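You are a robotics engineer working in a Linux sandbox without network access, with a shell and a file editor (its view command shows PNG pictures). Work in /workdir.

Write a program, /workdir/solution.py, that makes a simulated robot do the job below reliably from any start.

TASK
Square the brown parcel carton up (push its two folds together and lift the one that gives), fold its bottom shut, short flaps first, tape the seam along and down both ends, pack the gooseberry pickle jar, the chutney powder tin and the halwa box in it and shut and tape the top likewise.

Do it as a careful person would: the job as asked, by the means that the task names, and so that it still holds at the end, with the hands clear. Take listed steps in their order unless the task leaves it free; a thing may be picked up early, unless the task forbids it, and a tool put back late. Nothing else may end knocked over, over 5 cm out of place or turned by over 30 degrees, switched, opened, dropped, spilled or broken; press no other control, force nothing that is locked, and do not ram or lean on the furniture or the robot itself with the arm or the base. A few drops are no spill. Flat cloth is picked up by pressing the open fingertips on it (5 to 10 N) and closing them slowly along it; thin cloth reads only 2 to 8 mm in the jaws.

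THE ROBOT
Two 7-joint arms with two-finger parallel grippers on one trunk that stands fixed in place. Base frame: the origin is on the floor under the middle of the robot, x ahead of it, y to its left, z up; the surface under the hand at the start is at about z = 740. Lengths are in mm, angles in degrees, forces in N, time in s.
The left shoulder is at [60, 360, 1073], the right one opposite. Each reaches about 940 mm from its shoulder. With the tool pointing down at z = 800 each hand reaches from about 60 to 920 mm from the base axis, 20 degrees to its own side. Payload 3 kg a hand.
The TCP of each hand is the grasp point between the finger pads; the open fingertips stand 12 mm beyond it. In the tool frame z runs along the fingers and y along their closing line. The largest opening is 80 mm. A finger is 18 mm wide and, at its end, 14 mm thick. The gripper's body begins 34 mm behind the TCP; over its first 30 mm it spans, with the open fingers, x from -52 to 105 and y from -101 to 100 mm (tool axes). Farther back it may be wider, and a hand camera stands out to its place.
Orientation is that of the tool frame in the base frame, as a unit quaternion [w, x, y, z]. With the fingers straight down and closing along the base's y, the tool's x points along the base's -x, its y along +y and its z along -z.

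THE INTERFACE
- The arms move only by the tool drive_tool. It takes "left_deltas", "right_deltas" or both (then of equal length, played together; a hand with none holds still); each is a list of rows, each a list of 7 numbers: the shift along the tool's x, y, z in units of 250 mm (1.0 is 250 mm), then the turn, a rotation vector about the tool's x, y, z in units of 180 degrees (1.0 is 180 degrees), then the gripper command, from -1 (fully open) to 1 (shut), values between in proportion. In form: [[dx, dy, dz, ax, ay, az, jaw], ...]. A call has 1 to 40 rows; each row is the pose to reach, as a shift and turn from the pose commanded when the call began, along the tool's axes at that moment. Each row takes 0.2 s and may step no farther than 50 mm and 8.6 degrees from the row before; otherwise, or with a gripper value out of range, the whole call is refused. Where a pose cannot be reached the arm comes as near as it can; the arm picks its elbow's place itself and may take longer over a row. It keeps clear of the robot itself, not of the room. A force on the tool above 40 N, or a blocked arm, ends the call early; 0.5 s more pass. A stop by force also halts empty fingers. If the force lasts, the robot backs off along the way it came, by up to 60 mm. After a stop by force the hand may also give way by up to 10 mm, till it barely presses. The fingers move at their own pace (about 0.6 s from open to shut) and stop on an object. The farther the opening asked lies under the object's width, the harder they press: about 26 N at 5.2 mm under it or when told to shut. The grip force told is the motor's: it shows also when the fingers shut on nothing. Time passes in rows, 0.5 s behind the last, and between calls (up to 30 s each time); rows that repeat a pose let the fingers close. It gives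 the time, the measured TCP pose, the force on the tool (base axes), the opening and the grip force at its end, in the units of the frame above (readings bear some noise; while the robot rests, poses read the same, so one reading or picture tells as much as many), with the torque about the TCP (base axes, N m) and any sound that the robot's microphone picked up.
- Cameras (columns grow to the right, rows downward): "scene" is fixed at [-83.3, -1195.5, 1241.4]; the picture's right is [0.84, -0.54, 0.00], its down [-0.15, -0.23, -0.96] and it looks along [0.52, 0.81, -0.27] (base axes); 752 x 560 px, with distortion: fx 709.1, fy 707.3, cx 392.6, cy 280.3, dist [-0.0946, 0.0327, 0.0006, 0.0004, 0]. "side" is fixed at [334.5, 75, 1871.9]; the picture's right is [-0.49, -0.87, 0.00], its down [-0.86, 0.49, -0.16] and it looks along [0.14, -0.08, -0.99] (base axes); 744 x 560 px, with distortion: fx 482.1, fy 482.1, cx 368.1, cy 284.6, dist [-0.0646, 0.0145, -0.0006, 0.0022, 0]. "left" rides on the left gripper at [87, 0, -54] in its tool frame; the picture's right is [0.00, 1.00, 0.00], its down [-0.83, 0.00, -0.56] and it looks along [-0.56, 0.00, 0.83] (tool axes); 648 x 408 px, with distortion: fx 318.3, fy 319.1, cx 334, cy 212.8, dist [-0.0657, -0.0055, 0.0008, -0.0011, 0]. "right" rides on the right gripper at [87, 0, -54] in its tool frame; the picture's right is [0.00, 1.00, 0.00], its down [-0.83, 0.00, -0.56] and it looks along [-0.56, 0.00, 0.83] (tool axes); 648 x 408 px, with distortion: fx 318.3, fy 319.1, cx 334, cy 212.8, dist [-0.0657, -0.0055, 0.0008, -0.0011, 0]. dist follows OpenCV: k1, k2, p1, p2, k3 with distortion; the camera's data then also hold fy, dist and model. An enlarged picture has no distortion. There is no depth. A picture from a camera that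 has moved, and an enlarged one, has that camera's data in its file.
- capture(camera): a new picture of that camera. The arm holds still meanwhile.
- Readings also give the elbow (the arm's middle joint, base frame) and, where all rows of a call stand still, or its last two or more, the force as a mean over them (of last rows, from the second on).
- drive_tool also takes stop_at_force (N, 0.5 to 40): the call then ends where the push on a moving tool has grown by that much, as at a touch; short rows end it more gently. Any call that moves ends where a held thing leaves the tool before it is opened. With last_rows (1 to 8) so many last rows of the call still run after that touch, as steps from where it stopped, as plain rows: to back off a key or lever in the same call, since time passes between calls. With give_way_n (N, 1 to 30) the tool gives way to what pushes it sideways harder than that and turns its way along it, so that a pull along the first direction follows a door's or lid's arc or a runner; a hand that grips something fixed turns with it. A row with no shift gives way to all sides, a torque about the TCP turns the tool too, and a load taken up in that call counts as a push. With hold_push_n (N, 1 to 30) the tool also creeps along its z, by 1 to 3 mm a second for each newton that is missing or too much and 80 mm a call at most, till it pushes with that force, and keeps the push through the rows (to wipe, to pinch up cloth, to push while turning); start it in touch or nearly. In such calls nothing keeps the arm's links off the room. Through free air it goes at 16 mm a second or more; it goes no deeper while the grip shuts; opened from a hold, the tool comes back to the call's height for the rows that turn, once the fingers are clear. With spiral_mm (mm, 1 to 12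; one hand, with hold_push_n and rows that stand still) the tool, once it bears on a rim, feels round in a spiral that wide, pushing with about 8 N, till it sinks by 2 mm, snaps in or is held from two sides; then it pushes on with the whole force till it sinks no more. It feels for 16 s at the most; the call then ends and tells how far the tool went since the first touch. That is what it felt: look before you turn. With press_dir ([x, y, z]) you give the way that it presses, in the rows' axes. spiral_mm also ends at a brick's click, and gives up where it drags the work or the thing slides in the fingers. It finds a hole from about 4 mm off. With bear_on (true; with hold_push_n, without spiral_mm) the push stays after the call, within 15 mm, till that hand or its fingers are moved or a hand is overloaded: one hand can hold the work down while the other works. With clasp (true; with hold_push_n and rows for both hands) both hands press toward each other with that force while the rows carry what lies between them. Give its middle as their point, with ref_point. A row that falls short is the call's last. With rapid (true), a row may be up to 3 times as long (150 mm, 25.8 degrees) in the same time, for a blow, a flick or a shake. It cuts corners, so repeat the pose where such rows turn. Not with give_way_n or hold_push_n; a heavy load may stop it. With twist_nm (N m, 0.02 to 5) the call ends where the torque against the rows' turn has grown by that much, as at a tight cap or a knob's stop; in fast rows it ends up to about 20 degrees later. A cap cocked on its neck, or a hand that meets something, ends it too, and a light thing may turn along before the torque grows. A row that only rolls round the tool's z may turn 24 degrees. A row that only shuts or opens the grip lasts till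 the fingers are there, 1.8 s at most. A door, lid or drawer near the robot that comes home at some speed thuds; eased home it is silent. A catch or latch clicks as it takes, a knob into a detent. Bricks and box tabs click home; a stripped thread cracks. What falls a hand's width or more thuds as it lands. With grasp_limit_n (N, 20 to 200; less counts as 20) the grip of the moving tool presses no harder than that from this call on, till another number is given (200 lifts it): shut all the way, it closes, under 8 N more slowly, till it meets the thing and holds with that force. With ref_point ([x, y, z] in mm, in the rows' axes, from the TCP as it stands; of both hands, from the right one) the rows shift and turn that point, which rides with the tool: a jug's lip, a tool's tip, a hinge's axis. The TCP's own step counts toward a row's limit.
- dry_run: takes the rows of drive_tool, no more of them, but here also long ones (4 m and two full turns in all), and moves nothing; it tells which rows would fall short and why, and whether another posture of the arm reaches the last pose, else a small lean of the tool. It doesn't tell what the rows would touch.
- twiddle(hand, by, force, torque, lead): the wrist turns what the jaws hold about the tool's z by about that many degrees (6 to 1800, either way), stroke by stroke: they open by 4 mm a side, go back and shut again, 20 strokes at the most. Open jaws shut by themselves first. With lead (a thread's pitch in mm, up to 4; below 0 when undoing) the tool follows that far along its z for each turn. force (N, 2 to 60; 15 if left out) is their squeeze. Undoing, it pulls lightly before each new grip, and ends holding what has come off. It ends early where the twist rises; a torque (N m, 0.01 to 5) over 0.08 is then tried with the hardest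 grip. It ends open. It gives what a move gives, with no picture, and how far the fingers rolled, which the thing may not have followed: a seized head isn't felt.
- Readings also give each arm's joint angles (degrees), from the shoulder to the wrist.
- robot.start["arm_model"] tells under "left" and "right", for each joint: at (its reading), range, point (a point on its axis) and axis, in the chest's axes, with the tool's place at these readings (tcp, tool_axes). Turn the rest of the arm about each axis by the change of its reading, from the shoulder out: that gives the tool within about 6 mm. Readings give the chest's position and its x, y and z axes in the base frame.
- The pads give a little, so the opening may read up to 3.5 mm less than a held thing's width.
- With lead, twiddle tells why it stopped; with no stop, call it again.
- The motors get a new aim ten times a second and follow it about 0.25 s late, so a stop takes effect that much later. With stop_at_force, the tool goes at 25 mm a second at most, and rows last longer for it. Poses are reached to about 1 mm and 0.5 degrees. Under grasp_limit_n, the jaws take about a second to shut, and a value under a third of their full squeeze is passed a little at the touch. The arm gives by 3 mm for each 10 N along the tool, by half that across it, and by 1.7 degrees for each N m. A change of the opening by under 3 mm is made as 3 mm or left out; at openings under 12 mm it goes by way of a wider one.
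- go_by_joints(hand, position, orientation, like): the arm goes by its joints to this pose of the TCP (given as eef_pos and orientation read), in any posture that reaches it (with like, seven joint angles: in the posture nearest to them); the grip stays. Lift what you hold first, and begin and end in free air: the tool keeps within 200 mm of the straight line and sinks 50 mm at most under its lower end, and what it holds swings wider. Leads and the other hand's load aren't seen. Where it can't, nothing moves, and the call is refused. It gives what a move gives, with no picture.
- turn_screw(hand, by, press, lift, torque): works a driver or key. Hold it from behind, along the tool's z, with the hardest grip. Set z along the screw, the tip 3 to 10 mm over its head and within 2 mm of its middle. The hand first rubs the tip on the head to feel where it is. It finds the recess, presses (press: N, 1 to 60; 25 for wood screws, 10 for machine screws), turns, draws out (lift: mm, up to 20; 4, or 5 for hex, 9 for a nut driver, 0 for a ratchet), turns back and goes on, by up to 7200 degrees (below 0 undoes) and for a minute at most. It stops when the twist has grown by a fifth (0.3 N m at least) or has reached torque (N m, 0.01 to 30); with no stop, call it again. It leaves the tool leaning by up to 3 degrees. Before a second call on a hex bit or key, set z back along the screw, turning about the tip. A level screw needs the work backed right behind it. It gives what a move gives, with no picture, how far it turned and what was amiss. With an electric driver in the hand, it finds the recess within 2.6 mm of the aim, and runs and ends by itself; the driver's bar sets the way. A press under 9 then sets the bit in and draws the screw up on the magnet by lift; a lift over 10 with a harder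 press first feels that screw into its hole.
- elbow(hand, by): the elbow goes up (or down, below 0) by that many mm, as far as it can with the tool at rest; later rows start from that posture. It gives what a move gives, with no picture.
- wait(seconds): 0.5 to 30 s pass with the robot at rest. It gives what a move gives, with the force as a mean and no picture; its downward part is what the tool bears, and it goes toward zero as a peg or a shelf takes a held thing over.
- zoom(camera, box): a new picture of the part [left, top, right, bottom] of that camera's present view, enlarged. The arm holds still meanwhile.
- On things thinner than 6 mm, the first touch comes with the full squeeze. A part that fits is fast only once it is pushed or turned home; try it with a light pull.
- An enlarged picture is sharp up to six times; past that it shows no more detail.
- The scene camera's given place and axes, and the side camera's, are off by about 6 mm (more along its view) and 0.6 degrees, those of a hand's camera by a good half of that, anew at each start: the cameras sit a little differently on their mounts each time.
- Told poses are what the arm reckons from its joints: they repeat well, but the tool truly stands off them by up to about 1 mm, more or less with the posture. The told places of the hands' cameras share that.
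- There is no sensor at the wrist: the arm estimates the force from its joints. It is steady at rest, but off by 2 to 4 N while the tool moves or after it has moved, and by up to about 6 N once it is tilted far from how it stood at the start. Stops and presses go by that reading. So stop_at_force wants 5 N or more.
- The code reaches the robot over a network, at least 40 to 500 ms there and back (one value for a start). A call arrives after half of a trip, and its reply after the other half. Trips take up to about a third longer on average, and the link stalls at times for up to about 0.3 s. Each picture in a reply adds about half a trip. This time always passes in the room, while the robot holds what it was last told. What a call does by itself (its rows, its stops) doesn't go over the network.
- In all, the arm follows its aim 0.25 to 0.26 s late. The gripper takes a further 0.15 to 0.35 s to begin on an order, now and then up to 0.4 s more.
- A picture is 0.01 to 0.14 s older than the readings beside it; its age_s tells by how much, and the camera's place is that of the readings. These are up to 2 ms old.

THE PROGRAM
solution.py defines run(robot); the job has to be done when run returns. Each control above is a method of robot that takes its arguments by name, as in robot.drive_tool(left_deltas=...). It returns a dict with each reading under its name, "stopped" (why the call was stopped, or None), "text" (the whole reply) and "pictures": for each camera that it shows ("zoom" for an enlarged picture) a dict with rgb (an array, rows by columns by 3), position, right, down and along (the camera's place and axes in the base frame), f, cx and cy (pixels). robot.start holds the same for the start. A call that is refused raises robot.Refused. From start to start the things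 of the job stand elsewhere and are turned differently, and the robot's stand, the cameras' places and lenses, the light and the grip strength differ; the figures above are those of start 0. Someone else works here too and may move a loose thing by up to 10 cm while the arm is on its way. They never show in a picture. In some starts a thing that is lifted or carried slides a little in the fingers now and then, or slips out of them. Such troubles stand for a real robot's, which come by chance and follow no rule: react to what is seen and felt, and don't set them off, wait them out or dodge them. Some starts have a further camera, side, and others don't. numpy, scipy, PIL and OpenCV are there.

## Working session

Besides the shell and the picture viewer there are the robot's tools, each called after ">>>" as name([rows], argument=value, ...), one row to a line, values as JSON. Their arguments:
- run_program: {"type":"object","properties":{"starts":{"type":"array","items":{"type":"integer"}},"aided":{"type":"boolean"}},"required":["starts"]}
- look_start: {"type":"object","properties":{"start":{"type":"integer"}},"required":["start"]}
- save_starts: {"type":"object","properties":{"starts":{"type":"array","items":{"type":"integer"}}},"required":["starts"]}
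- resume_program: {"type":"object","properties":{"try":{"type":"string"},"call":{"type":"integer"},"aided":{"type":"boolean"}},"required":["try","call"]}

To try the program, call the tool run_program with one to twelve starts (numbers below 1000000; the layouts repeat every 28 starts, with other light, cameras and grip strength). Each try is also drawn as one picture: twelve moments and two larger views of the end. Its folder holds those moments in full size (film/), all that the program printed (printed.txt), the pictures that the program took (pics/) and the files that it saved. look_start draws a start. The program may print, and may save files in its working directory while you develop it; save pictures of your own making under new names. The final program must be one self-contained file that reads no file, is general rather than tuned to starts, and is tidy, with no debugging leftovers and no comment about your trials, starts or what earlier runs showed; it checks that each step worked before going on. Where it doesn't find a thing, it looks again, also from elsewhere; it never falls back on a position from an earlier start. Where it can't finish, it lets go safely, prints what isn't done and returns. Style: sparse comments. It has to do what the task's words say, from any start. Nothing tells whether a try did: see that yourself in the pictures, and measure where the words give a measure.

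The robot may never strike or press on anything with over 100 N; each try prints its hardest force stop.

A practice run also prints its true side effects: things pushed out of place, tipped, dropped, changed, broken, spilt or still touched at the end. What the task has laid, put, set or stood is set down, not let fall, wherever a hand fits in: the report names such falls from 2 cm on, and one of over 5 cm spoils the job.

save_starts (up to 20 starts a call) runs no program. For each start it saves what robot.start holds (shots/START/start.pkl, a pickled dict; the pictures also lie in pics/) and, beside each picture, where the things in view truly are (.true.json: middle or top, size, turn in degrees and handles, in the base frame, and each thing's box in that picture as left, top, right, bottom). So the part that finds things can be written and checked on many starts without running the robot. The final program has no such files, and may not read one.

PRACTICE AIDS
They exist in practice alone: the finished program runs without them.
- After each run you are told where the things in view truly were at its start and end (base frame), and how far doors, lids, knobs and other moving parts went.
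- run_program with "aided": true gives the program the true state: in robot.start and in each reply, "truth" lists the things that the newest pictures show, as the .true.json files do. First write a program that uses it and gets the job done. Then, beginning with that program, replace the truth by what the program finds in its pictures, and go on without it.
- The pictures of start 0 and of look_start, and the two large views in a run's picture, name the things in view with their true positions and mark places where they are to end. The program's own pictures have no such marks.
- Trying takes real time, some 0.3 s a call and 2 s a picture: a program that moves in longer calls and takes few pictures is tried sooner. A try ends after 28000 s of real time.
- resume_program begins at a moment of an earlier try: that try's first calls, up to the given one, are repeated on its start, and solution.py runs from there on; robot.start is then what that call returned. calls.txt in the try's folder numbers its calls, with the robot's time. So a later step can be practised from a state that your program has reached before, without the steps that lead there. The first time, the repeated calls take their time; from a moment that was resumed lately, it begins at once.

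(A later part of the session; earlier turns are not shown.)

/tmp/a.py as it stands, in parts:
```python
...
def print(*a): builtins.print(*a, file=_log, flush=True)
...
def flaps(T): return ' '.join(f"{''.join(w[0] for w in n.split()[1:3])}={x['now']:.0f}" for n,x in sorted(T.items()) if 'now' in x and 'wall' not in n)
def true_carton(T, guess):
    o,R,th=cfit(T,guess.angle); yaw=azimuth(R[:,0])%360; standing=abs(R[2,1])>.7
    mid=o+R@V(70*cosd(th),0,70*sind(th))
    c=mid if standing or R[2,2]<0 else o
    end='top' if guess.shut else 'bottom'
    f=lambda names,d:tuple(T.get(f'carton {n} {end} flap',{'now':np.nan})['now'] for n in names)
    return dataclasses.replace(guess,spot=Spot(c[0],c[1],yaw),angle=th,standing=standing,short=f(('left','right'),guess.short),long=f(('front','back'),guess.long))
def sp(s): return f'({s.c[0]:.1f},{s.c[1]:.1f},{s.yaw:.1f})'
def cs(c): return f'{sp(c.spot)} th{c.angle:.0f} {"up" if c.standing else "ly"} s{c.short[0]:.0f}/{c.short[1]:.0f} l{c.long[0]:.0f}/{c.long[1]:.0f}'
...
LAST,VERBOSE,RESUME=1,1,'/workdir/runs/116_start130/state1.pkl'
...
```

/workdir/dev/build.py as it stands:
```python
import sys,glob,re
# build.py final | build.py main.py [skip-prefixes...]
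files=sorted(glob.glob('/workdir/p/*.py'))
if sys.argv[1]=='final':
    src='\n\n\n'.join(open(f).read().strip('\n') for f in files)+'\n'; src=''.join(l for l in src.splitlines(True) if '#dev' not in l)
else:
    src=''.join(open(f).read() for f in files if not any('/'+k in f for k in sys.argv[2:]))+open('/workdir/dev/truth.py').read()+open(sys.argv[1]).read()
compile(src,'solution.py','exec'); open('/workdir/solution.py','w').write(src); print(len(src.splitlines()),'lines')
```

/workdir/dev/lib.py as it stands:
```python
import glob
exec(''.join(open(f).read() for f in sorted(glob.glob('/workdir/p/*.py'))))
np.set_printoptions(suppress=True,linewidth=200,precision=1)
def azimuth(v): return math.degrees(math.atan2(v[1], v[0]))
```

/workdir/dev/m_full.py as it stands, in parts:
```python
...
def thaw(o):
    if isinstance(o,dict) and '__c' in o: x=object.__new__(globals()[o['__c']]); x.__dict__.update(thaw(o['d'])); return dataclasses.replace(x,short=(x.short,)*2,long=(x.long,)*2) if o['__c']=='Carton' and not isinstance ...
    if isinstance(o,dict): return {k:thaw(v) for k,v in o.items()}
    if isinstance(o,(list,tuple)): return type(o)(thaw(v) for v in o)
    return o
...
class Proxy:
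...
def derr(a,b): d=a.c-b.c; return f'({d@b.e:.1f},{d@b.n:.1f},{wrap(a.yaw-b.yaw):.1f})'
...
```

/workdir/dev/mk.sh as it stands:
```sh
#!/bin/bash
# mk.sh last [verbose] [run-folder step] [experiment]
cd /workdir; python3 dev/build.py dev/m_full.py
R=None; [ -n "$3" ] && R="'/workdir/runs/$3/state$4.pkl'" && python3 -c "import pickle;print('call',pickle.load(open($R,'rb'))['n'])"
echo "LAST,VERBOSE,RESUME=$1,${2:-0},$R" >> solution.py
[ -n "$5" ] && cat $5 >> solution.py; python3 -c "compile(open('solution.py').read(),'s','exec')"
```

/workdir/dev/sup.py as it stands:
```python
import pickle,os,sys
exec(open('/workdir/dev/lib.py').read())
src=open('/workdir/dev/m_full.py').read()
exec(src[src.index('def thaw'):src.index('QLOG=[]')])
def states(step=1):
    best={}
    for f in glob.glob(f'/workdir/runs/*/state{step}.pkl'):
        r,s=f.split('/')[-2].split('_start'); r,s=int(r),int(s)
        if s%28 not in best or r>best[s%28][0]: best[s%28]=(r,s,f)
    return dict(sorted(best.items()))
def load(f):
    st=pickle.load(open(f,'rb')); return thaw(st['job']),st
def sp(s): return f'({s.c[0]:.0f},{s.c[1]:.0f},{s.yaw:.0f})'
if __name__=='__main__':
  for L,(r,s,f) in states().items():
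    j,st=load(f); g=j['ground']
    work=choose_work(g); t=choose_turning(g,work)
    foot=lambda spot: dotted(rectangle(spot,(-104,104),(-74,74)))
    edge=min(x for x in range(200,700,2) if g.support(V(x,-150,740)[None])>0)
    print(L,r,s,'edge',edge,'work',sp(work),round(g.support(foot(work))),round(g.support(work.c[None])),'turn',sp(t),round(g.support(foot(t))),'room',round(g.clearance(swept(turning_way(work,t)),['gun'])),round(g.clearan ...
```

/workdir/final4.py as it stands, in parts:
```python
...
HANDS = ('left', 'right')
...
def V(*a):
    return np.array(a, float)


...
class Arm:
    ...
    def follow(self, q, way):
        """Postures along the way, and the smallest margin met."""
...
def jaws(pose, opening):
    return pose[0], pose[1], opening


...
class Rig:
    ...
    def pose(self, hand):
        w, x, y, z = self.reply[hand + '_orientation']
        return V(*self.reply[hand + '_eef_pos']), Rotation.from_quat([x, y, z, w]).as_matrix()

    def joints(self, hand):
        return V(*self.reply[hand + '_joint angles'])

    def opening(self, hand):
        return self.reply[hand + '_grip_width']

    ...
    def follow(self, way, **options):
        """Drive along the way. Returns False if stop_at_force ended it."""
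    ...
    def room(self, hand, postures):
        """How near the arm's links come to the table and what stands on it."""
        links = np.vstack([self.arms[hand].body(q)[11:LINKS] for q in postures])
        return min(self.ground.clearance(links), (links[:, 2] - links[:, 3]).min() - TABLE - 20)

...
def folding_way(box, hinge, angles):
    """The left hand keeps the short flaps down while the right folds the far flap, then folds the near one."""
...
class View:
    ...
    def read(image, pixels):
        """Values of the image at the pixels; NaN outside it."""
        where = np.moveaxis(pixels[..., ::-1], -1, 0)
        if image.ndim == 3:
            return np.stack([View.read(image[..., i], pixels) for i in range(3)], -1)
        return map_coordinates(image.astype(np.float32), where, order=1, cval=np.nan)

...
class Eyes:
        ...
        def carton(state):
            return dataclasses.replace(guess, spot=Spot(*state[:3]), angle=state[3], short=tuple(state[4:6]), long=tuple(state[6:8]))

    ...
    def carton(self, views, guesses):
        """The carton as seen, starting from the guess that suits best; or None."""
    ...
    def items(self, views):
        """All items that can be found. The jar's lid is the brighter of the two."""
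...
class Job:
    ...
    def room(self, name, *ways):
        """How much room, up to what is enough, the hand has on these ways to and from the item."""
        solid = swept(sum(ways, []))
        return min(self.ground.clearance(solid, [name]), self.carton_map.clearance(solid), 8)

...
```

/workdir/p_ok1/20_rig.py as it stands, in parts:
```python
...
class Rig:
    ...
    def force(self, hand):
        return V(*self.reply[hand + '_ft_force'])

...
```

```bash
cd /workdir && paste <(cut -c1-30 runs/139_start148/calls.txt) <(cut -c1-30 runs/140_start148/calls.txt) | awk '{ if ($4!=$8 && !f) {f=NR}; a[NR]=$0 } END { print f; for (i=f-14;i<f+22;i++) print a[i] }'; grep "^==" runs/140_start148/log.txt
```

```text
59
45 110.5 s capture	45 109.2 s capture
46 111.3 s dry_run	46 110.1 s dry_run
47 119.0 s drive_tool	47 117.0 s drive_tool
48 122.3 s drive_tool	48 120.3 s drive_tool
49 124.0 s drive_tool	49 121.9 s drive_tool
50 125.2 s drive_tool	50 122.9 s drive_tool
51 127.3 s drive_tool	51 125.0 s drive_tool
52 130.9 s drive_tool	52 128.6 s drive_tool
53 130.9 s dry_run	53 128.6 s dry_run
54 137.5 s drive_tool	54 135.9 s drive_tool
55 138.5 s wait	55 137.0 s wait
56 138.6 s capture	56 137.0 s capture
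57 138.7 s capture	57 137.1 s capture
58 139.4 s dry_run	58 137.8 s dry_run
59 143.8 s drive_tool	59 141.9 s go_by_joints
60 152.3 s drive_tool	60 143.4 s go_by_joints
61 157.8 s drive_tool	61 146.5 s go_by_joints
62 160.1 s drive_tool	62 146.6 s dry_run
63 161.8 s drive_tool	63 149.3 s drive_tool
64 164.2 s drive_tool	64 157.8 s drive_tool
65 164.3 s dry_run	65 165.6 s drive_tool
66 167.1 s drive_tool	66 165.6 s dry_run
67 168.1 s wait	67 168.3 s drive_tool
68 168.2 s capture	68 169.4 s wait
69 168.2 s capture	69 169.4 s capture
70 169.0 s dry_run	70 169.5 s capture
71 173.1 s drive_tool	71 170.2 s dry_run
72 181.6 s drive_tool	72 173.9 s drive_tool
73 191.3 s drive_tool	73 174.9 s wait
74 191.4 s dry_run	74 175.0 s capture
75 194.1 s drive_tool	75 176.4 s drive_tool
76 195.1 s wait	76 179.2 s drive_tool
77 195.2 s capture	77 183.1 s drive_tool
78 195.2 s capture	78 184.8 s drive_tool
79 195.9 s dry_run	79 187.2 s drive_tool
80 199.7 s drive_tool	80 189.8 s drive_tool
== 0 find the things #0 t0 real0
== 1 push the carton open #17 t20 real24
== 2 square the carton #26 t53 real58
== 3 stand the carton on its top #36 t89 real88
== 4 fold the short bottom flaps #45 t109 real105
== 5 fold the long bottom flaps #57 t137 real128
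== 6 tape the bottom #70 t169 real157
== 7 lay the tape gun aside #136 t304 real301
== 8 turn the carton over #145 t313 real308
== 9 stand the carton on its bottom #154 t345 real336
== 10 spread the top flaps #166 t370 real359
== 11 pack the halwa box #175 t389 real376
== 12 pack the gooseberry pickle jar #196 t427 real412
== 13 pack the chutney powder tin #217 t463 real445
== 14 fold the short top flaps #239 t507 real486
== 15 fold the long top flaps #249 t530 real507
== 16 tape the top #259 t561 real547
== end #309 t670 real691
```

```bash
cd /workdir && ls runs/139_start148/film runs/139_start148/pics | head -60; cat > dev/x_148.py <<'EOF'
import warnings; warnings.simplefilter('ignore')
def run(robot):
    stt=pickle.load(open(RESUME,'rb')); px=Proxy(robot,61); px.start=dict(stt['start'],**{k:v for k,v in robot.start.items() if k not in('arm_model',)})
    job=Job(px); d=thaw(stt['job']); job.ground.__dict__.update(d.pop('ground').__dict__); job.__dict__.update(d); rig=job.rig
    print(robot.start['text'][:1500])
    print('box',sp(job.carton.spot), cs(job.carton))
    for h in HANDS: print(h, rig.pose(h), rig.joints(h), 'room', rig.room(h,[rig.joints(h)]))
    for c in ('scene','side','left','right'):
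        try: px.capture(camera=c)
        except Exception as e: print(e)
    print(true_carton(px.fresh,job.carton), flaps(px.fresh))
EOF
dev/mk.sh 5 1 140_start148 5 dev/x_148.py
```

```text
runs/139_start148/film:
00_0s.png
01_33s.png
02_62s.png
03_89s.png
04_127s.png
05_173s.png
06_232s.png
07_295s.png
08_371s.png
09_433s.png
10_544s.png
11_671s.png

runs/139_start148/pics:
000_left.json
000_left.png
000_right.json
000_right.png
000_scene.json
000_scene.png
000_side.json
000_side.png
003_left.json
003_left.png
004_right.json
004_right.png
008_left.json
008_left.png
009_right.json
009_right.png
012_left.json
012_left.png
013_right.json
013_right.png
018_left.json
018_left.png
019_right.json
019_right.png
032_left.json
032_left.png
033_right.json
033_right.png
046_left.json
046_left.png
047_right.json
047_right.png
056_left.json
056_left.png
057_right.json
057_right.png
072_left.json
072_left.png
073_right.json
073_right.png
086_left.json
086_left.png
087_right.json
087_right.png
097_left.json
2156 lines
call 57
```

>>> resume_program(try="139_start148", call=61, aided=true)

```text
start 148: the program ran to its end; ended at 158 s after 4 calls; force stops 1, the hardest at 56 N; side effects: parcel back bottom is still touched; parcel front bottom is still touched; picture: runs/142_start148/film.png
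truly, at the start (base frame, mm): brown parcel carton middle [590.0, -10.0, 742.0], turned -90.0 degrees; gooseberry pickle jar middle [541.0, 244.0, 782.0], turned -79.0 degrees; brown parcel carton inside top [545.0, -10.0, 813.0], turned -90.0 degrees; chutney powder tin middle [629.0, 261.0, 783.0], turned -79.0 degrees; halwa box middle [717.0, 278.0, 778.0], turned -79.0 degrees; food board middle [629.0, 261.0, 744.0], turned -79.0 degrees; brown parcel carton back wall middle [590.0, -150.0, 751.0], turned to 178.0 degrees (shut 90.0, open 0.0); brown parcel carton back top flap middle [676.0, -150.0, 751.0], turned to 0.0 degrees (shut 90.0, open 0.0); brown parcel carton right wall middle [590.0, -180.0, 744.0], turned to 2.0 degrees (shut 90.0, open 0.0); brown parcel carton back bottom flap middle [504.0, -150.0, 751.0], turned to 0.0 degrees (shut 90.0, open 0.0); brown parcel carton right bottom flap middle [508.0, -180.0, 744.0], turned to -0.0 degrees (shut 90.0, open 0.0); brown parcel carton left wall middle [590.0, 20.0, 748.0], turned to 2.0 degrees (shut 90.0, open 0.0); brown parcel carton front top flap middle [676.0, -10.0, 742.0], turned to 0.0 degrees (shut 90.0, open 0.0); brown parcel carton left top flap middle [672.0, 20.0, 748.0], turned to 0.0 degrees (shut 90.0, open 0.0); brown parcel carton left bottom flap middle [508.0, 20.0, 748.0], turned to 0.0 degrees (shut 90.0, open 0.0); brown parcel carton front bottom flap middle [504.0, -10.0, 742.0], turned to 0.0 degrees (shut 90.0, open 0.0)
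truly, at the end (base frame, mm): brown parcel carton middle [478.0, -17.0, 861.0], turned -132.0 degrees; gooseberry pickle jar middle [541.0, 244.0, 782.0], turned -79.0 degrees; brown parcel carton inside top [532.0, -64.0, 906.0], turned -132.0 degrees; chutney powder tin middle [629.0, 261.0, 783.0], turned -79.0 degrees; halwa box middle [717.0, 278.0, 778.0], turned -79.0 degrees; brown parcel carton back bottom flap middle [554.0, -93.0, 914.0], turned to 86.8 degrees (shut 90.0, open 0.0); brown parcel carton front bottom flap middle [477.0, -16.0, 948.0], turned to -1.0 degrees (shut 90.0, open 0.0); brown parcel carton right bottom flap middle [487.0, -117.0, 908.0], turned to 89.6 degrees (shut 90.0, open 0.0); brown parcel carton back wall middle [581.0, -117.0, 861.0], turned to 92.8 degrees (shut 90.0, open 0.0); brown parcel carton left bottom flap middle [572.0, -16.0, 909.0], turned to 89.3 degrees (shut 90.0, open 0.0); brown parcel carton right wall middle [462.0, -143.0, 861.0], turned to 87.2 degrees (shut 90.0, open 0.0); brown parcel carton left wall middle [597.0, 9.0, 861.0], turned to 87.2 degrees (shut 90.0, open 0.0); brown parcel carton back top flap middle [579.0, -116.0, 775.0], turned to 3.1 degrees (shut 90.0, open 0.0); brown parcel carton right top flap middle [462.0, -142.0, 779.0], turned to 1.1 degrees (shut 90.0, open 0.0); brown parcel carton front top flap middle [478.0, -17.0, 775.0], turned to 0.5 degrees (shut 90.0, open 0.0); blue tape gun middle [620.0, -380.0, 769.0], turned 10.0 degrees
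truly, parts that move: brown parcel carton back wall turns from 90 (shut) to 0 (open) degrees: 178 at the start, 86.4 to 178 on the way, 92.8 at the end; brown parcel carton back top flap turns from 90 (shut) to 0 (open) degrees: 0 at the start, 0 to 3.9 on the way, 3.1 at the end; brown parcel carton right wall turns from 90 (shut) to 0 (open) degrees: 2 at the start, 2 to 93.6 on the way, 87.2 at the end; brown parcel carton back bottom flap turns from 90 (shut) to 0 (open) degrees: 0 at the start, -4.5 to 90 on the way, 86.8 at the end; brown parcel carton right bottom flap turns from 90 (shut) to 0 (open) degrees: -0 at the start, -0 to 105.6 on the way, 89.6 at the end; brown parcel carton left wall turns from 90 (shut) to 0 (open) degrees: 2 at the start, 2 to 93.6 on the way, 87.2 at the end; brown parcel carton front top flap turns from 90 (shut) to 0 (open) degrees: 0 at the start, -0.3 to 1.7 on the way, 0.5 at the end; brown parcel carton left top flap turns from 90 (shut) to 0 (open) degrees: 0 at the start, -0.5 to 0 on the way, -0.5 at the end
```

```bash
cd /workdir && cat runs/142_start148/log.txt runs/142_start148/printed.txt 2>/dev/null | cut -c1-400; ls runs/142_start148/pics | tail
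```

```text
t: 157.8
left_eef_pos: [494.6, -49.2, 964.0]
left_orientation: [0.296, 0.333, 0.889, -0.109]
left_ft_force: [-2.7, -1.0, 15.4]
left_torque: [0.33, 0.41, 0.09]
left_grip_width: 29.8
left_grasp_force: 0.0
left_joint angles: [-88.6, -16.6, 140.3, 130.9, 72.2, 1.3, -56.4]
left_elbow: [109.1, 208.1, 1357.9]
right_eef_pos: [555.3, -98.8, 930.8]
right_orientation: [-0.121, 0.881, -0.327, -0.32]
right_ft_force: [2.7, -1.3, 8.1]
right_torque: [-0.16, 0.37, 0.23]
right_grip_width: 29.9
right_grasp_force: 0.2
right_joint angles: [143.9, -42.8, -118.6, 109.8, -1.2, 66.0, -114.7]
right_elbow: [300.1, -445.0, 1278.1]
left joints allow a turn about the tool's z of: [170.0, -180.0]
right joints allow a turn about the tool's z of: [240.0, -130.0]
chest position: [0.1, -0.4, 1073.0]
chest axes: [[1.0, -0.0001, 0.0002], [0.0001, 1.0, 0.0005], [-0.0002, -0.0005, 1.0]]
stops so far: 1, the hardest at 56 N
stopped in row 12 (left hand): the force on the tool passed its limit at 56 N (the readings are from after the stop); the commanded pose is now the measured one
box (517.8,-69.8,228.3) (517.8,-69.8,228.3) th85 up s55/55 l-2/-6
left (array([494.6, -49.2, 964. ]), array([[-0.6,  0.7,  0.5],
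       [ 0.5,  0.8, -0.4],
       [-0.6,  0. , -0.8]])) [-88.6 -16.6 140.3 130.9  72.2   1.3 -56.4] room 293.4770427270728
right (array([555.3, -98.8, 930.8]), array([[ 0.6, -0.7, -0.5],
       [-0.5, -0.8,  0.4],
       [-0.6, -0. , -0.8]])) [ 143.9  -42.8 -118.6  109.8   -1.2   66.  -114.7] room 256.5015746618483
Carton(spot=<<run_path>.Spot object at 0x7fe8d2be1d60>, angle=87.2, standing=np.True_, shut=False, short=(89.3, 89.6), long=(-1.0, 86.8)) bb=87 bt=3 fb=-1 ft=0 lb=89 lt=-0 rb=90 rt=1
080_scene.json
080_scene.png
081_side.json
081_side.png
082_left.json
082_left.png
083_right.json
083_right.png
```

View /workdir/runs/142_start148/pics/080_scene.png

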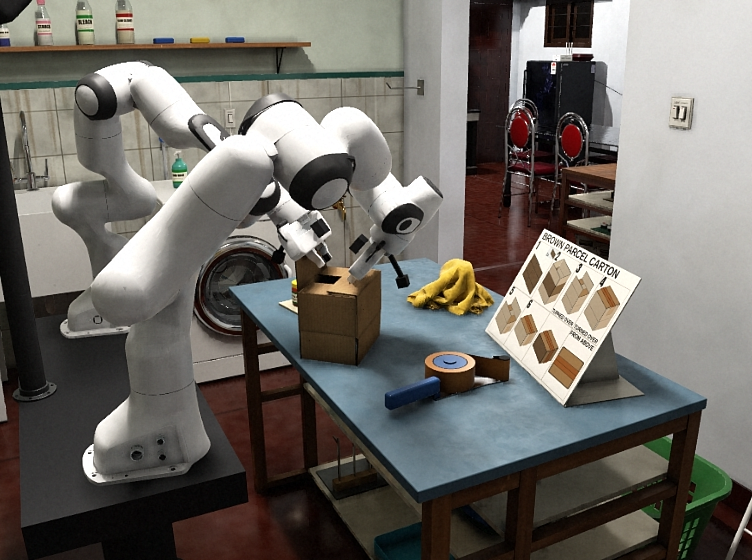

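View /workdir/runs/142_start148/pics/081_side.png

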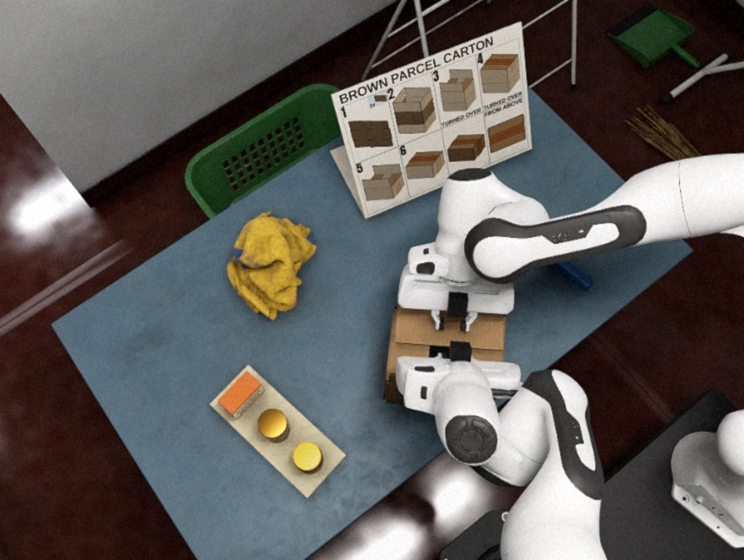

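```bash
cd /workdir && cat p/30_poses.py p/10_arm.py
```

```text
# ---------------------------------------------------------------- hand poses

def heel_pose(tube, s, z, lean):
    """Left fingertips against the left fold of the lying carton."""
    R = frame(tube.e * sind(lean) - UP * cosd(lean), tube.e)
    return tip_at(tube.at(s, 0, z + 18 * sind(lean)), R, 9)


def fold_pose(tube, s, z):
    """Right fingertips against the right fold of the lying carton."""
    return tip_at(tube.at(s, 0, z), frame(-UP, -tube.e), 9)


def straddle_pose(tube, angle, dz, lean, ds=0.0):
    """Right hand with one finger on the lying carton's upper wall and one beside its corner."""
    R = frame(-tube.e * sind(lean) - UP * cosd(lean), -tube.n)
    return tip_at(tube.at(50 + 140 * cosd(angle) + ds, 0, 7 + 140 * sind(angle) + dz), R, 0, 28)


def crease_pose(box, side, hinge, inset, dz, slope, aside):
    """Fingertips on a short flap, inset from its hinge."""
    R = frame(-side * box.e * cosd(slope) - UP * sind(slope), UP)
    return tip_at(box.at(side * (101.7 - inset), side * aside, hinge + dz), R, -9)


def keeper_pose(box, z, n=-28.0, lean=0.0):
    """Left hand with one finger on each short flap."""
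    return tip_at(box.at(0, n, z), frame(box.n * sind(lean) - UP * cosd(lean), -box.n))


def flap_pose(box, side, hinge, angle, reach, lean, x, back=0.0):
    """The fingers touch a long flap that is folded in by angle, reach from its hinge, at x and back from their ends."""
    R = frame(-side * box.n * sind(lean) - UP * cosd(lean), side * box.n)
    inset, z = reach * sind(angle) - 1.8 * cosd(angle), reach * cosd(angle) + 1.8 * sind(angle)
    return tip_at(box.at(0, side * (71.7 - inset), hinge + z) + R[:, 2] * back, R, x)


def spread_pose(box, side, angle, out=0.0, dz=0.0):
    """Fingertips on the inner face of a long top flap that is folded out by angle."""
    lean = np.interp(angle, [10, 65], [24, 6])
    R = frame(-side * box.n * sind(lean) - UP * cosd(lean), side * box.n)
    edge, back = (9, 14) if angle < 90 + lean else (-9, 30)
    slope = max(lean, angle)
    n = 71.7 + 70 * sind(angle) - back * sind(slope) - 1.8 * cosd(angle) + out
    z = 103 + 70 * cosd(angle) - back * cosd(slope) + 1.8 * sind(angle) + dz
    return tip_at(box.at(0, side * n, z), R, edge)


def seam_pose(box, s, z, lean=0.0, n=0.0):
    """Left hand with one finger on each long flap."""
    return tip_at(box.at(s, n, z), frame(box.e * sind(lean) - UP * cosd(lean), box.e))


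def clasp_pose(box, side, tilt, lift=0.0, squeeze=0.0):
    """Fingertips on an end wall of the upturned carton, which has rolled away by tilt."""
    roll, up = rot(box.e, -tilt), rot(box.e, 50) @ UP
    R = frame(-side * box.e * cosd(12) - up * sind(12), up)
    middle = box.at(0, 0, 87 * cosd(tilt) + 73.3 * sind(tilt) + lift)
    return middle + roll @ (side * box.e * (103.5 - squeeze) - box.n * 38 + UP * 58 - R @ V(9, 0, 12)), roll @ R


def nudge_pose(box, side, squeeze, z, slope, back):
    """Open fingertips against an end wall. A hand that leans back reaches farther, but has to keep its camera outside."""
    up, camera = rot(box.e, back) @ UP, -1 if back else 1
    R = frame(-side * box.e * cosd(slope) - up * sind(slope), camera * up)
    return tip_at(box.at(side * (103.5 - squeeze), 0, z), R, 9 * camera)


@dataclasses.dataclass
class Hold:
    """How the gun sits in the hand: the fingers' tilt against the roll's axis, and the roller's place along and above them."""
    tilt: float = 18.4
    along: float = 173.0
    above: float = 0.0

    @property
    def tool(self):
        return frame(V(sind(self.tilt), 0, -cosd(self.tilt)), -X)

    @property
    def roller(self):
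        return V(self.along, -33, self.above)

    def place(self, pose):
        """The roller's middle and the gun's axes with the hand at this pose."""
        axes = pose[1] @ self.tool.T
        return pose[0] + axes @ self.roller, axes


def roller_pose(box, hold, s, z, pitch, n=0.0):
    """Right hand holding the gun with its roller across the seam; pitch 0 has the handle above the roller."""
    x = -UP * cosd(pitch) - box.e * sind(pitch)
    gun = np.column_stack([x, np.cross(box.n, x), box.n])
    return box.at(s, n, z) - gun @ hold.roller, gun @ hold.tool


# ---------------------------------------------------------------- arms

STRETCHED = 27.0  # elbow angle of the longest reach
LINKS = 21  # spheres around an arm's links

# Solids are modelled as rows of spheres (x, y, z, radius).
HAND = np.array([(0, y, z, 9) for y in (-32, 0, 32) for z in (3, -12, -27)]
                + [(0, y, z, 22) for y in np.linspace(-80, 80, 7) for z in (-55, -80)]
                + [(-36, 0, -66, 19), (89, 0, -69, 21), (62, 0, -82, 10), (45, 0, -95, 10)]
                + [(0, 0, z, 46) for z in (-125, -160, -210, -245)], float)
GUN = np.array([(-68, 28, 22, 55), (-118, -8, 38, 30), (-164, -33, 53, 20), (72, 0, -24, 16), (105, 0, -34, 16)], float)
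ITEM = np.array([(0, 0, 35, 36)], float)


def placed(solid, pose):
    return np.column_stack([solid[:, :3] @ pose[1].T + pose[0], solid[:, 3]])


def gap(a, b):
    return float((np.linalg.norm(a[:, None, :3] - b[None, :, :3], axis=2) - a[:, None, 3] - b[None, :, 3]).min())


class Arm:
    """Kinematics of one arm, used to choose postures."""

    def __init__(self, start, hand):
        model, chest = start['arm_model'][hand], np.array(start['chest axes'], float).T
        origin = np.array(start['chest position'], float)
        self.side, self.zero = SIDE[hand], np.array(model['at'], float)
        self.low, self.high = np.array(model['range'], float).T
        self.low[3] = max(self.low[3], STRETCHED)
        self.points = np.array(model['point'], float) @ chest.T + origin
        self.axes = np.array([unit(chest @ a) for a in np.array(model['axis'], float)])
        self.tcp = chest @ np.array(model['tcp'], float) + origin
        self.tool = Rotation.from_matrix(chest @ np.array(model['tool_axes'], float).T).as_matrix()
        self.skew = np.array([np.cross(np.eye(3), a) for a in self.axes])

    def forward(self, q):
        a = np.radians(q - self.zero)[:, None, None]
        turns = np.eye(3) + np.sin(a) * self.skew + (1 - np.cos(a)) * (self.skew @ self.skew)
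        R, t, points, axes = np.eye(3), np.zeros(3), np.empty((7, 3)), np.empty((7, 3))
        for i in range(7):
            points[i], axes[i] = R @ self.points[i] + t, R @ self.axes[i]
            R = R @ turns[i]
            t = points[i] - R @ self.points[i]
        return R @ self.tcp + t, R @ self.tool, points, axes

    def solve(self, q, pose, relax=2, steps=20):
        """Joint angles near q for the pose, and their distance from the limits (below 0: not reached)."""
        for i in range(relax + steps):
            p, R, points, axes = self.forward(q)
            miss = np.r_[(pose[0] - p) / 300, cv2.Rodrigues(pose[1] @ R.T)[0][:, 0]]
            if i >= relax and np.linalg.norm(miss) < 2e-3:
                return q, float(np.minimum(q - self.low, self.high - q).min())
            J = np.vstack([np.cross(axes, p - points).T / 300, axes.T])
            inverse = J.T @ np.linalg.inv(J @ J.T + 1e-4 * np.eye(6))
            move = inverse @ miss
            if i < relax:
                inward = -0.06 * ((2 * q - self.low - self.high) / (self.high - self.low)) ** 5
                move += inward - inverse @ (J @ inward)
            move *= min(1.0, 0.35 / max(1e-9, abs(move).max()))
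            q = np.clip(q + np.degrees(move), self.low, self.high)
        return q, -100 * float(np.linalg.norm(miss))

    def follow(self, q, way):
        """Postures along the way, and the smallest margin met."""
        q, worst = self.solve(np.array(q, float), way[0], steps=60)
        postures = [q]
        for a, b in zip(way, way[1:]):
            for pose in between(a, b, row_count(a, b, 70, 20)):
                q, margin = self.solve(q, pose)
                worst = min(worst, margin)
            postures.append(q)
        return postures, worst

    def keeps_close(self, q, route):
        """Whether a straight move of the joints to the route's end stays near the route, and the tool near a straight line."""
        line = np.linspace(q, route[-1], len(route) + 1)
        path, wanted = (np.array([self.forward(q)[0] for q in qs]) for qs in (line, route))
        chord = np.linspace(path[0], path[-1], 20)
        return (np.linalg.norm(path[1:] - wanted, axis=1).max() < 50 and path[:, 2].min() > chord[:, 2].min() - 30
                and np.linalg.norm(path[:, None] - chord, axis=2).min(1).max() < 150)

    def body(self, q):
        """Spheres around the links and, after these, around the hand."""
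        p, R, points, axes = self.forward(q)
        shoulder, elbow, wrist = points[0], points[3], points[4]
        upper, fore, across = unit(points[2] - shoulder), axes[4] * np.sign(axes[4] @ (wrist - elbow)), axes[5] * self.side
        links = ([(*(shoulder - UP * k), 65) for k in (0, 100, 200)] + [(*(shoulder + axes[1] * k), 58) for k in (-75, 75)]
                 + [(*(shoulder + upper * k), 58) for k in (110, 170, 230)] + [(*(elbow + axes[3] * k), 55) for k in (-58, 0, 58)]
                 + [(*(wrist - fore * k + across * out), r) for k, out, r in (
                     (320, 0, 54), (265, 0, 54), (220, 0, 54), (180, 50, 42), (140, 80, 28), (100, 88, 28), (55, 95, 28),
                     (0, 30, 50), (0, 82, 50), (0, -5, 45))])
        return np.vstack([links, placed(HAND, (p, R))])
```

```bash
cd /workdir && cat > dev/x_148.py <<'EOF'
import warnings; warnings.simplefilter('ignore')
def run(robot):
    stt=pickle.load(open(RESUME,'rb')); px=Proxy(robot,60); px.start=dict(stt['start'],**{k:v for k,v in robot.start.items() if k not in('arm_model',)})
    job=Job(px); d=thaw(stt['job']); job.ground.__dict__.update(d.pop('ground').__dict__); job.__dict__.update(d); rig=job.rig
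    px.capture(camera='side'); t=true_carton(px.fresh,job.carton); b=t.spot
    def show(tag):
        px.fresh={}; px.capture(camera='side'); t=true_carton(px.fresh,job.carton)
        o=''
        for h in HANDS:
            p,R=rig.pose(h); d=p+R@V(0,0,12)-t.spot.c
            o+=f' {h[0]} tip({d@b.e:.1f},{d@b.n:.1f},{d[2]-168:.1f}) lean{math.degrees(math.acos(-R[2,2])):.0f} F{rig.force(h)}'
        print(tag,o,derr(t.spot,b),t.long,rig.joints('left').round())
    show('now')
    way=folding_way(b,168,(0,0))
    for h in HANDS: rig.aim[h]=jaws(rig.pose(h),rig.opening(h))
    for i,k in enumerate(way):
        if k['left']:
            d=k['left'][0]+k['left'][1]@V(0,0,12)-b.c; print(i,f'({d@b.e:.1f},{d@b.n:.1f},{d[2]-168:.1f})')
    p=rig.pose('left')[0]
    first=11
    for i in range(first,20):
        rig.follow(way[i:i+1]); show(i)
EOF
dev/mk.sh 5 1 140_start148 5 dev/x_148.py; python3 - <<'EOF'
exec(open('/workdir/dev/sup.py').read().split("if __name__")[0])
import json
from PIL import Image
def pic(n,h):
    j=json.load(open(f'/workdir/runs/139_start148/pics/{n:03d}_{h}.json')); j['rgb']=np.array(Image.open(f'/workdir/runs/139_start148/pics/{n:03d}_{h}.png').convert('RGB')); return j
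print(pic(56,'left').keys())
print(sorted(os.listdir('/workdir/runs/139_start148/pics'))[8:60:2])
EOF
```

```text
2156 lines
call 57
dict_keys(['position', 'right', 'down', 'along', 'f', 'cx', 'cy', 'fy', 'dist', 'model', 'age_s', 'rgb'])
['003_left.json', '004_right.json', '008_left.json', '009_right.json', '012_left.json', '013_right.json', '018_left.json', '019_right.json', '032_left.json', '033_right.json', '046_left.json', '047_right.json', '056_left.json', '057_right.json', '072_left.json', '073_right.json', '086_left.json', '087_right.json', '097_left.json', '098_right.json', '102_right.json', '114_left.json', '151_left.json', '152_right.json', '156_left.json', '157_right.json']
```

>>> resume_program(try="139_start148", call=60, aided=true)

```text
start 148: the program ran to its end; ended at 166 s after 20 calls; force stops 0; side effects: parcel back bottom is still touched; parcel front bottom is still touched; picture: runs/143_start148/film.png
truly, at the start (base frame, mm): brown parcel carton middle [590.0, -10.0, 742.0], turned -90.0 degrees; gooseberry pickle jar middle [541.0, 244.0, 782.0], turned -79.0 degrees; brown parcel carton inside top [545.0, -10.0, 813.0], turned -90.0 degrees; chutney powder tin middle [629.0, 261.0, 783.0], turned -79.0 degrees; halwa box middle [717.0, 278.0, 778.0], turned -79.0 degrees; food board middle [629.0, 261.0, 744.0], turned -79.0 degrees; brown parcel carton back wall middle [590.0, -150.0, 751.0], turned to 178.0 degrees (shut 90.0, open 0.0); brown parcel carton back top flap middle [676.0, -150.0, 751.0], turned to 0.0 degrees (shut 90.0, open 0.0); brown parcel carton right wall middle [590.0, -180.0, 744.0], turned to 2.0 degrees (shut 90.0, open 0.0); brown parcel carton back bottom flap middle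 [504.0, -150.0, 751.0], turned to 0.0 degrees (shut 90.0, open 0.0); brown parcel carton right bottom flap middle [508.0, -180.0, 744.0], turned to -0.0 degrees (shut 90.0, open 0.0); brown parcel carton left wall middle [590.0, 20.0, 748.0], turned to 2.0 degrees (shut 90.0, open 0.0); brown parcel carton front top flap middle [676.0, -10.0, 742.0], turned to 0.0 degrees (shut 90.0, open 0.0); brown parcel carton left top flap middle [672.0, 20.0, 748.0], turned to 0.0 degrees (shut 90.0, open 0.0); brown parcel carton left bottom flap middle [508.0, 20.0, 748.0], turned to 0.0 degrees (shut 90.0, open 0.0); brown parcel carton front bottom flap middle [504.0, -10.0, 742.0], turned to 0.0 degrees (shut 90.0, open 0.0)
truly, at the end (base frame, mm): brown parcel carton middle [474.0, -7.0, 861.0], turned -134.0 degrees; gooseberry pickle jar middle [541.0, 244.0, 782.0], turned -79.0 degrees; brown parcel carton inside top [526.0, -57.0, 906.0], turned -134.0 degrees; chutney powder tin middle [629.0, 261.0, 783.0], turned -79.0 degrees; halwa box middle [717.0, 278.0, 778.0], turned -79.0 degrees; brown parcel carton back bottom flap middle [547.0, -87.0, 913.0], turned to 88.4 degrees (shut 90.0, open 0.0); brown parcel carton front bottom flap middle [497.0, -30.0, 927.0], turned to 64.8 degrees (shut 90.0, open 0.0); brown parcel carton back wall middle [573.0, -111.0, 861.0], turned to 92.8 degrees (shut 90.0, open 0.0); brown parcel carton right bottom flap middle [479.0, -108.0, 908.0], turned to 89.6 degrees (shut 90.0, open 0.0); brown parcel carton left bottom flap middle [568.0, -10.0, 909.0], turned to 89.5 degrees (shut 90.0, open 0.0); brown parcel carton right wall middle [453.0, -133.0, 861.0], turned to 87.2 degrees (shut 90.0, open 0.0); brown parcel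 carton left wall middle [594.0, 14.0, 861.0], turned to 87.2 degrees (shut 90.0, open 0.0); brown parcel carton back top flap middle [573.0, -111.0, 775.0], turned to -0.5 degrees (shut 90.0, open 0.0); brown parcel carton front top flap middle [474.0, -8.0, 775.0], turned to 1.5 degrees (shut 90.0, open 0.0); brown parcel carton right top flap middle [453.0, -132.0, 779.0], turned to 1.1 degrees (shut 90.0, open 0.0); brown parcel carton left top flap middle [594.0, 14.0, 779.0], turned to -0.5 degrees (shut 90.0, open 0.0)
truly, parts that move: brown parcel carton back wall turns from 90 (shut) to 0 (open) degrees: 178 at the start, 86.4 to 178 on the way, 92.8 at the end; brown parcel carton back top flap turns from 90 (shut) to 0 (open) degrees: 0 at the start, -1.1 to 3.9 on the way, -0.5 at the end; brown parcel carton right wall turns from 90 (shut) to 0 (open) degrees: 2 at the start, 2 to 93.6 on the way, 87.2 at the end; brown parcel carton back bottom flap turns from 90 (shut) to 0 (open) degrees: 0 at the start, -4.5 to 90 on the way, 88.4 at the end; brown parcel carton right bottom flap turns from 90 (shut) to 0 (open) degrees: -0 at the start, -0 to 105.6 on the way, 89.6 at the end; brown parcel carton left wall turns from 90 (shut) to 0 (open) degrees: 2 at the start, 2 to 93.6 on the way, 87.2 at the end; brown parcel carton front top flap turns from 90 (shut) to 0 (open) degrees: 0 at the start, -0.3 to 9.5 on the way, 1.5 at the end; brown parcel carton left top flap turns from 90 (shut) to 0 (open) degrees: 0 at the start, -0.5 to 0 on the way, -0.5 at the end
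```

```bash
cd /workdir && cat runs/143_start148/log.txt runs/143_start148/printed.txt 2>/dev/null | grep -v "^   #" | cut -c1-260
```

```text
now  l tip(11.7,-83.8,76.9) lean38 F[-0.2  1.1  2.4] r tip(7.2,32.1,11.6) lean40 F[2.1 2.3 8.7] (0.0,0.0,0.0) (-1.5, 90.0) [-74.  -0. 110. 146. -45.  -5.  41.]
0 (0.0,-28.0,110.0)
1 (0.0,-28.0,48.0)
2 (0.0,-28.0,-8.0)
11 (0.0,-28.0,40.0)
12 (-0.0,-45.0,95.0)
13 (-0.0,-101.1,145.8)
14 (-0.0,-93.1,75.8)
15 (-0.0,-71.1,75.8)
16 (0.0,-55.3,72.1)
17 (0.0,-39.8,64.3)
18 (0.0,-25.8,52.9)
19 (-0.0,-25.7,34.1)
20 (0.0,-31.3,20.3)
21 (-0.0,-36.6,7.3)
22 (-0.0,-36.6,7.3)
23 (-0.0,-36.6,7.3)
24 (-0.0,-36.6,7.3)
25 (-0.0,-36.6,7.3)
26 (-0.0,-36.6,7.3)
27 (-0.0,-36.6,7.3)
28 (-0.0,-36.6,7.3)
29 (-0.0,-36.6,7.3)
30 (-0.0,-36.6,7.3)
31 (-0.0,-36.6,7.3)
32 (-0.0,-36.6,7.3)
33 (-0.0,-36.6,7.3)
34 (-0.0,-36.6,7.3)
35 (-0.0,-36.6,7.3)
36 (-0.0,-36.6,7.3)
37 (0.0,-35.2,28.6)
38 (-0.0,-71.2,124.1)
11  l tip(3.1,-14.4,42.0) lean6 F[-0.6 -5.5 10.3] r tip(8.3,42.1,12.3) lean40 F[ 0.3  2.2 10.9] (-1.4,-11.6,-2.1) (58.7, 87.9) [-14.  28.  60. 116. -33.  47.  23.]
12  l tip(1.7,-34.1,96.3) lean6 F[-0.2  0.3  1.2] r tip(8.8,42.6,12.5) lean40 F[ 3.2 -0.6 10.4] (-1.8,-10.0,-2.1) (26.8, 87.8) [-24.  20.  70. 118. -25.  51.  18.]
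13  l tip(1.5,-90.2,146.5) lean38 F[ 0.2 -0.3  2.7] r tip(8.8,42.7,12.2) lean40 F[ 1.7 -1.2 10.4] (-1.4,-10.4,-2.0) (26.8, 88.6) [-90.  19. 126. 146. -54.  12.  42.]
14  l tip(0.7,-81.8,76.2) lean38 F[-1.8 -0.6  5.5] r tip(8.8,42.8,12.2) lean40 F[ 1.7 -0.3 10. ] (-1.4,-10.4,-2.0) (26.8, 88.6) [-87.   1. 120. 146. -52.  -6.  45.]
15  l tip(1.6,-60.6,76.7) lean38 F[-1.7 -0.4  2.8] r tip(8.7,42.8,12.2) lean40 F[2.3 0.2 9.8] (-1.4,-10.4,-2.0) (26.8, 88.6) [-104.   -2.  145.  147.  -11.   -7.   11.]
16  l tip(1.4,-45.0,72.6) lean38 F[-1.4  1.1  2.2] r tip(8.8,42.8,12.2) lean40 F[ 2.3 -0.5  9.9] (-1.4,-10.4,-2.0) (26.8, 88.6) [-120.   -4.  161.  144.   -6.   -7.    7.]
17  l tip(1.6,-31.0,65.8) lean38 F[-2.7  0.   5.9] r tip(8.4,42.6,12.2) lean40 F[2.7 0.1 9.5] (-1.2,-10.2,-2.0) (35.3, 88.6) [-125.   -7.  165.  142.  -12.   -7.   12.]
18  l tip(1.8,-31.3,65.3) lean38 F[-0.6  1.2  5. ] r tip(8.4,42.6,12.2) lean40 F[ 2.2 -0.7 10.5] (-1.2,-10.2,-2.0) (35.1, 88.6) [-125.   -7.  165.  142.  -12.   -7.   12.]
19  l tip(1.6,-15.2,35.8) lean38 F[ 0.4 -2.1 10.9] r tip(8.7,42.7,12.3) lean40 F[ 1.1  0.1 10.6] (-1.4,-10.5,-2.1) (64.8, 88.4) [-131.  -14.  165.  134.  -49.  -10.   45.]
```

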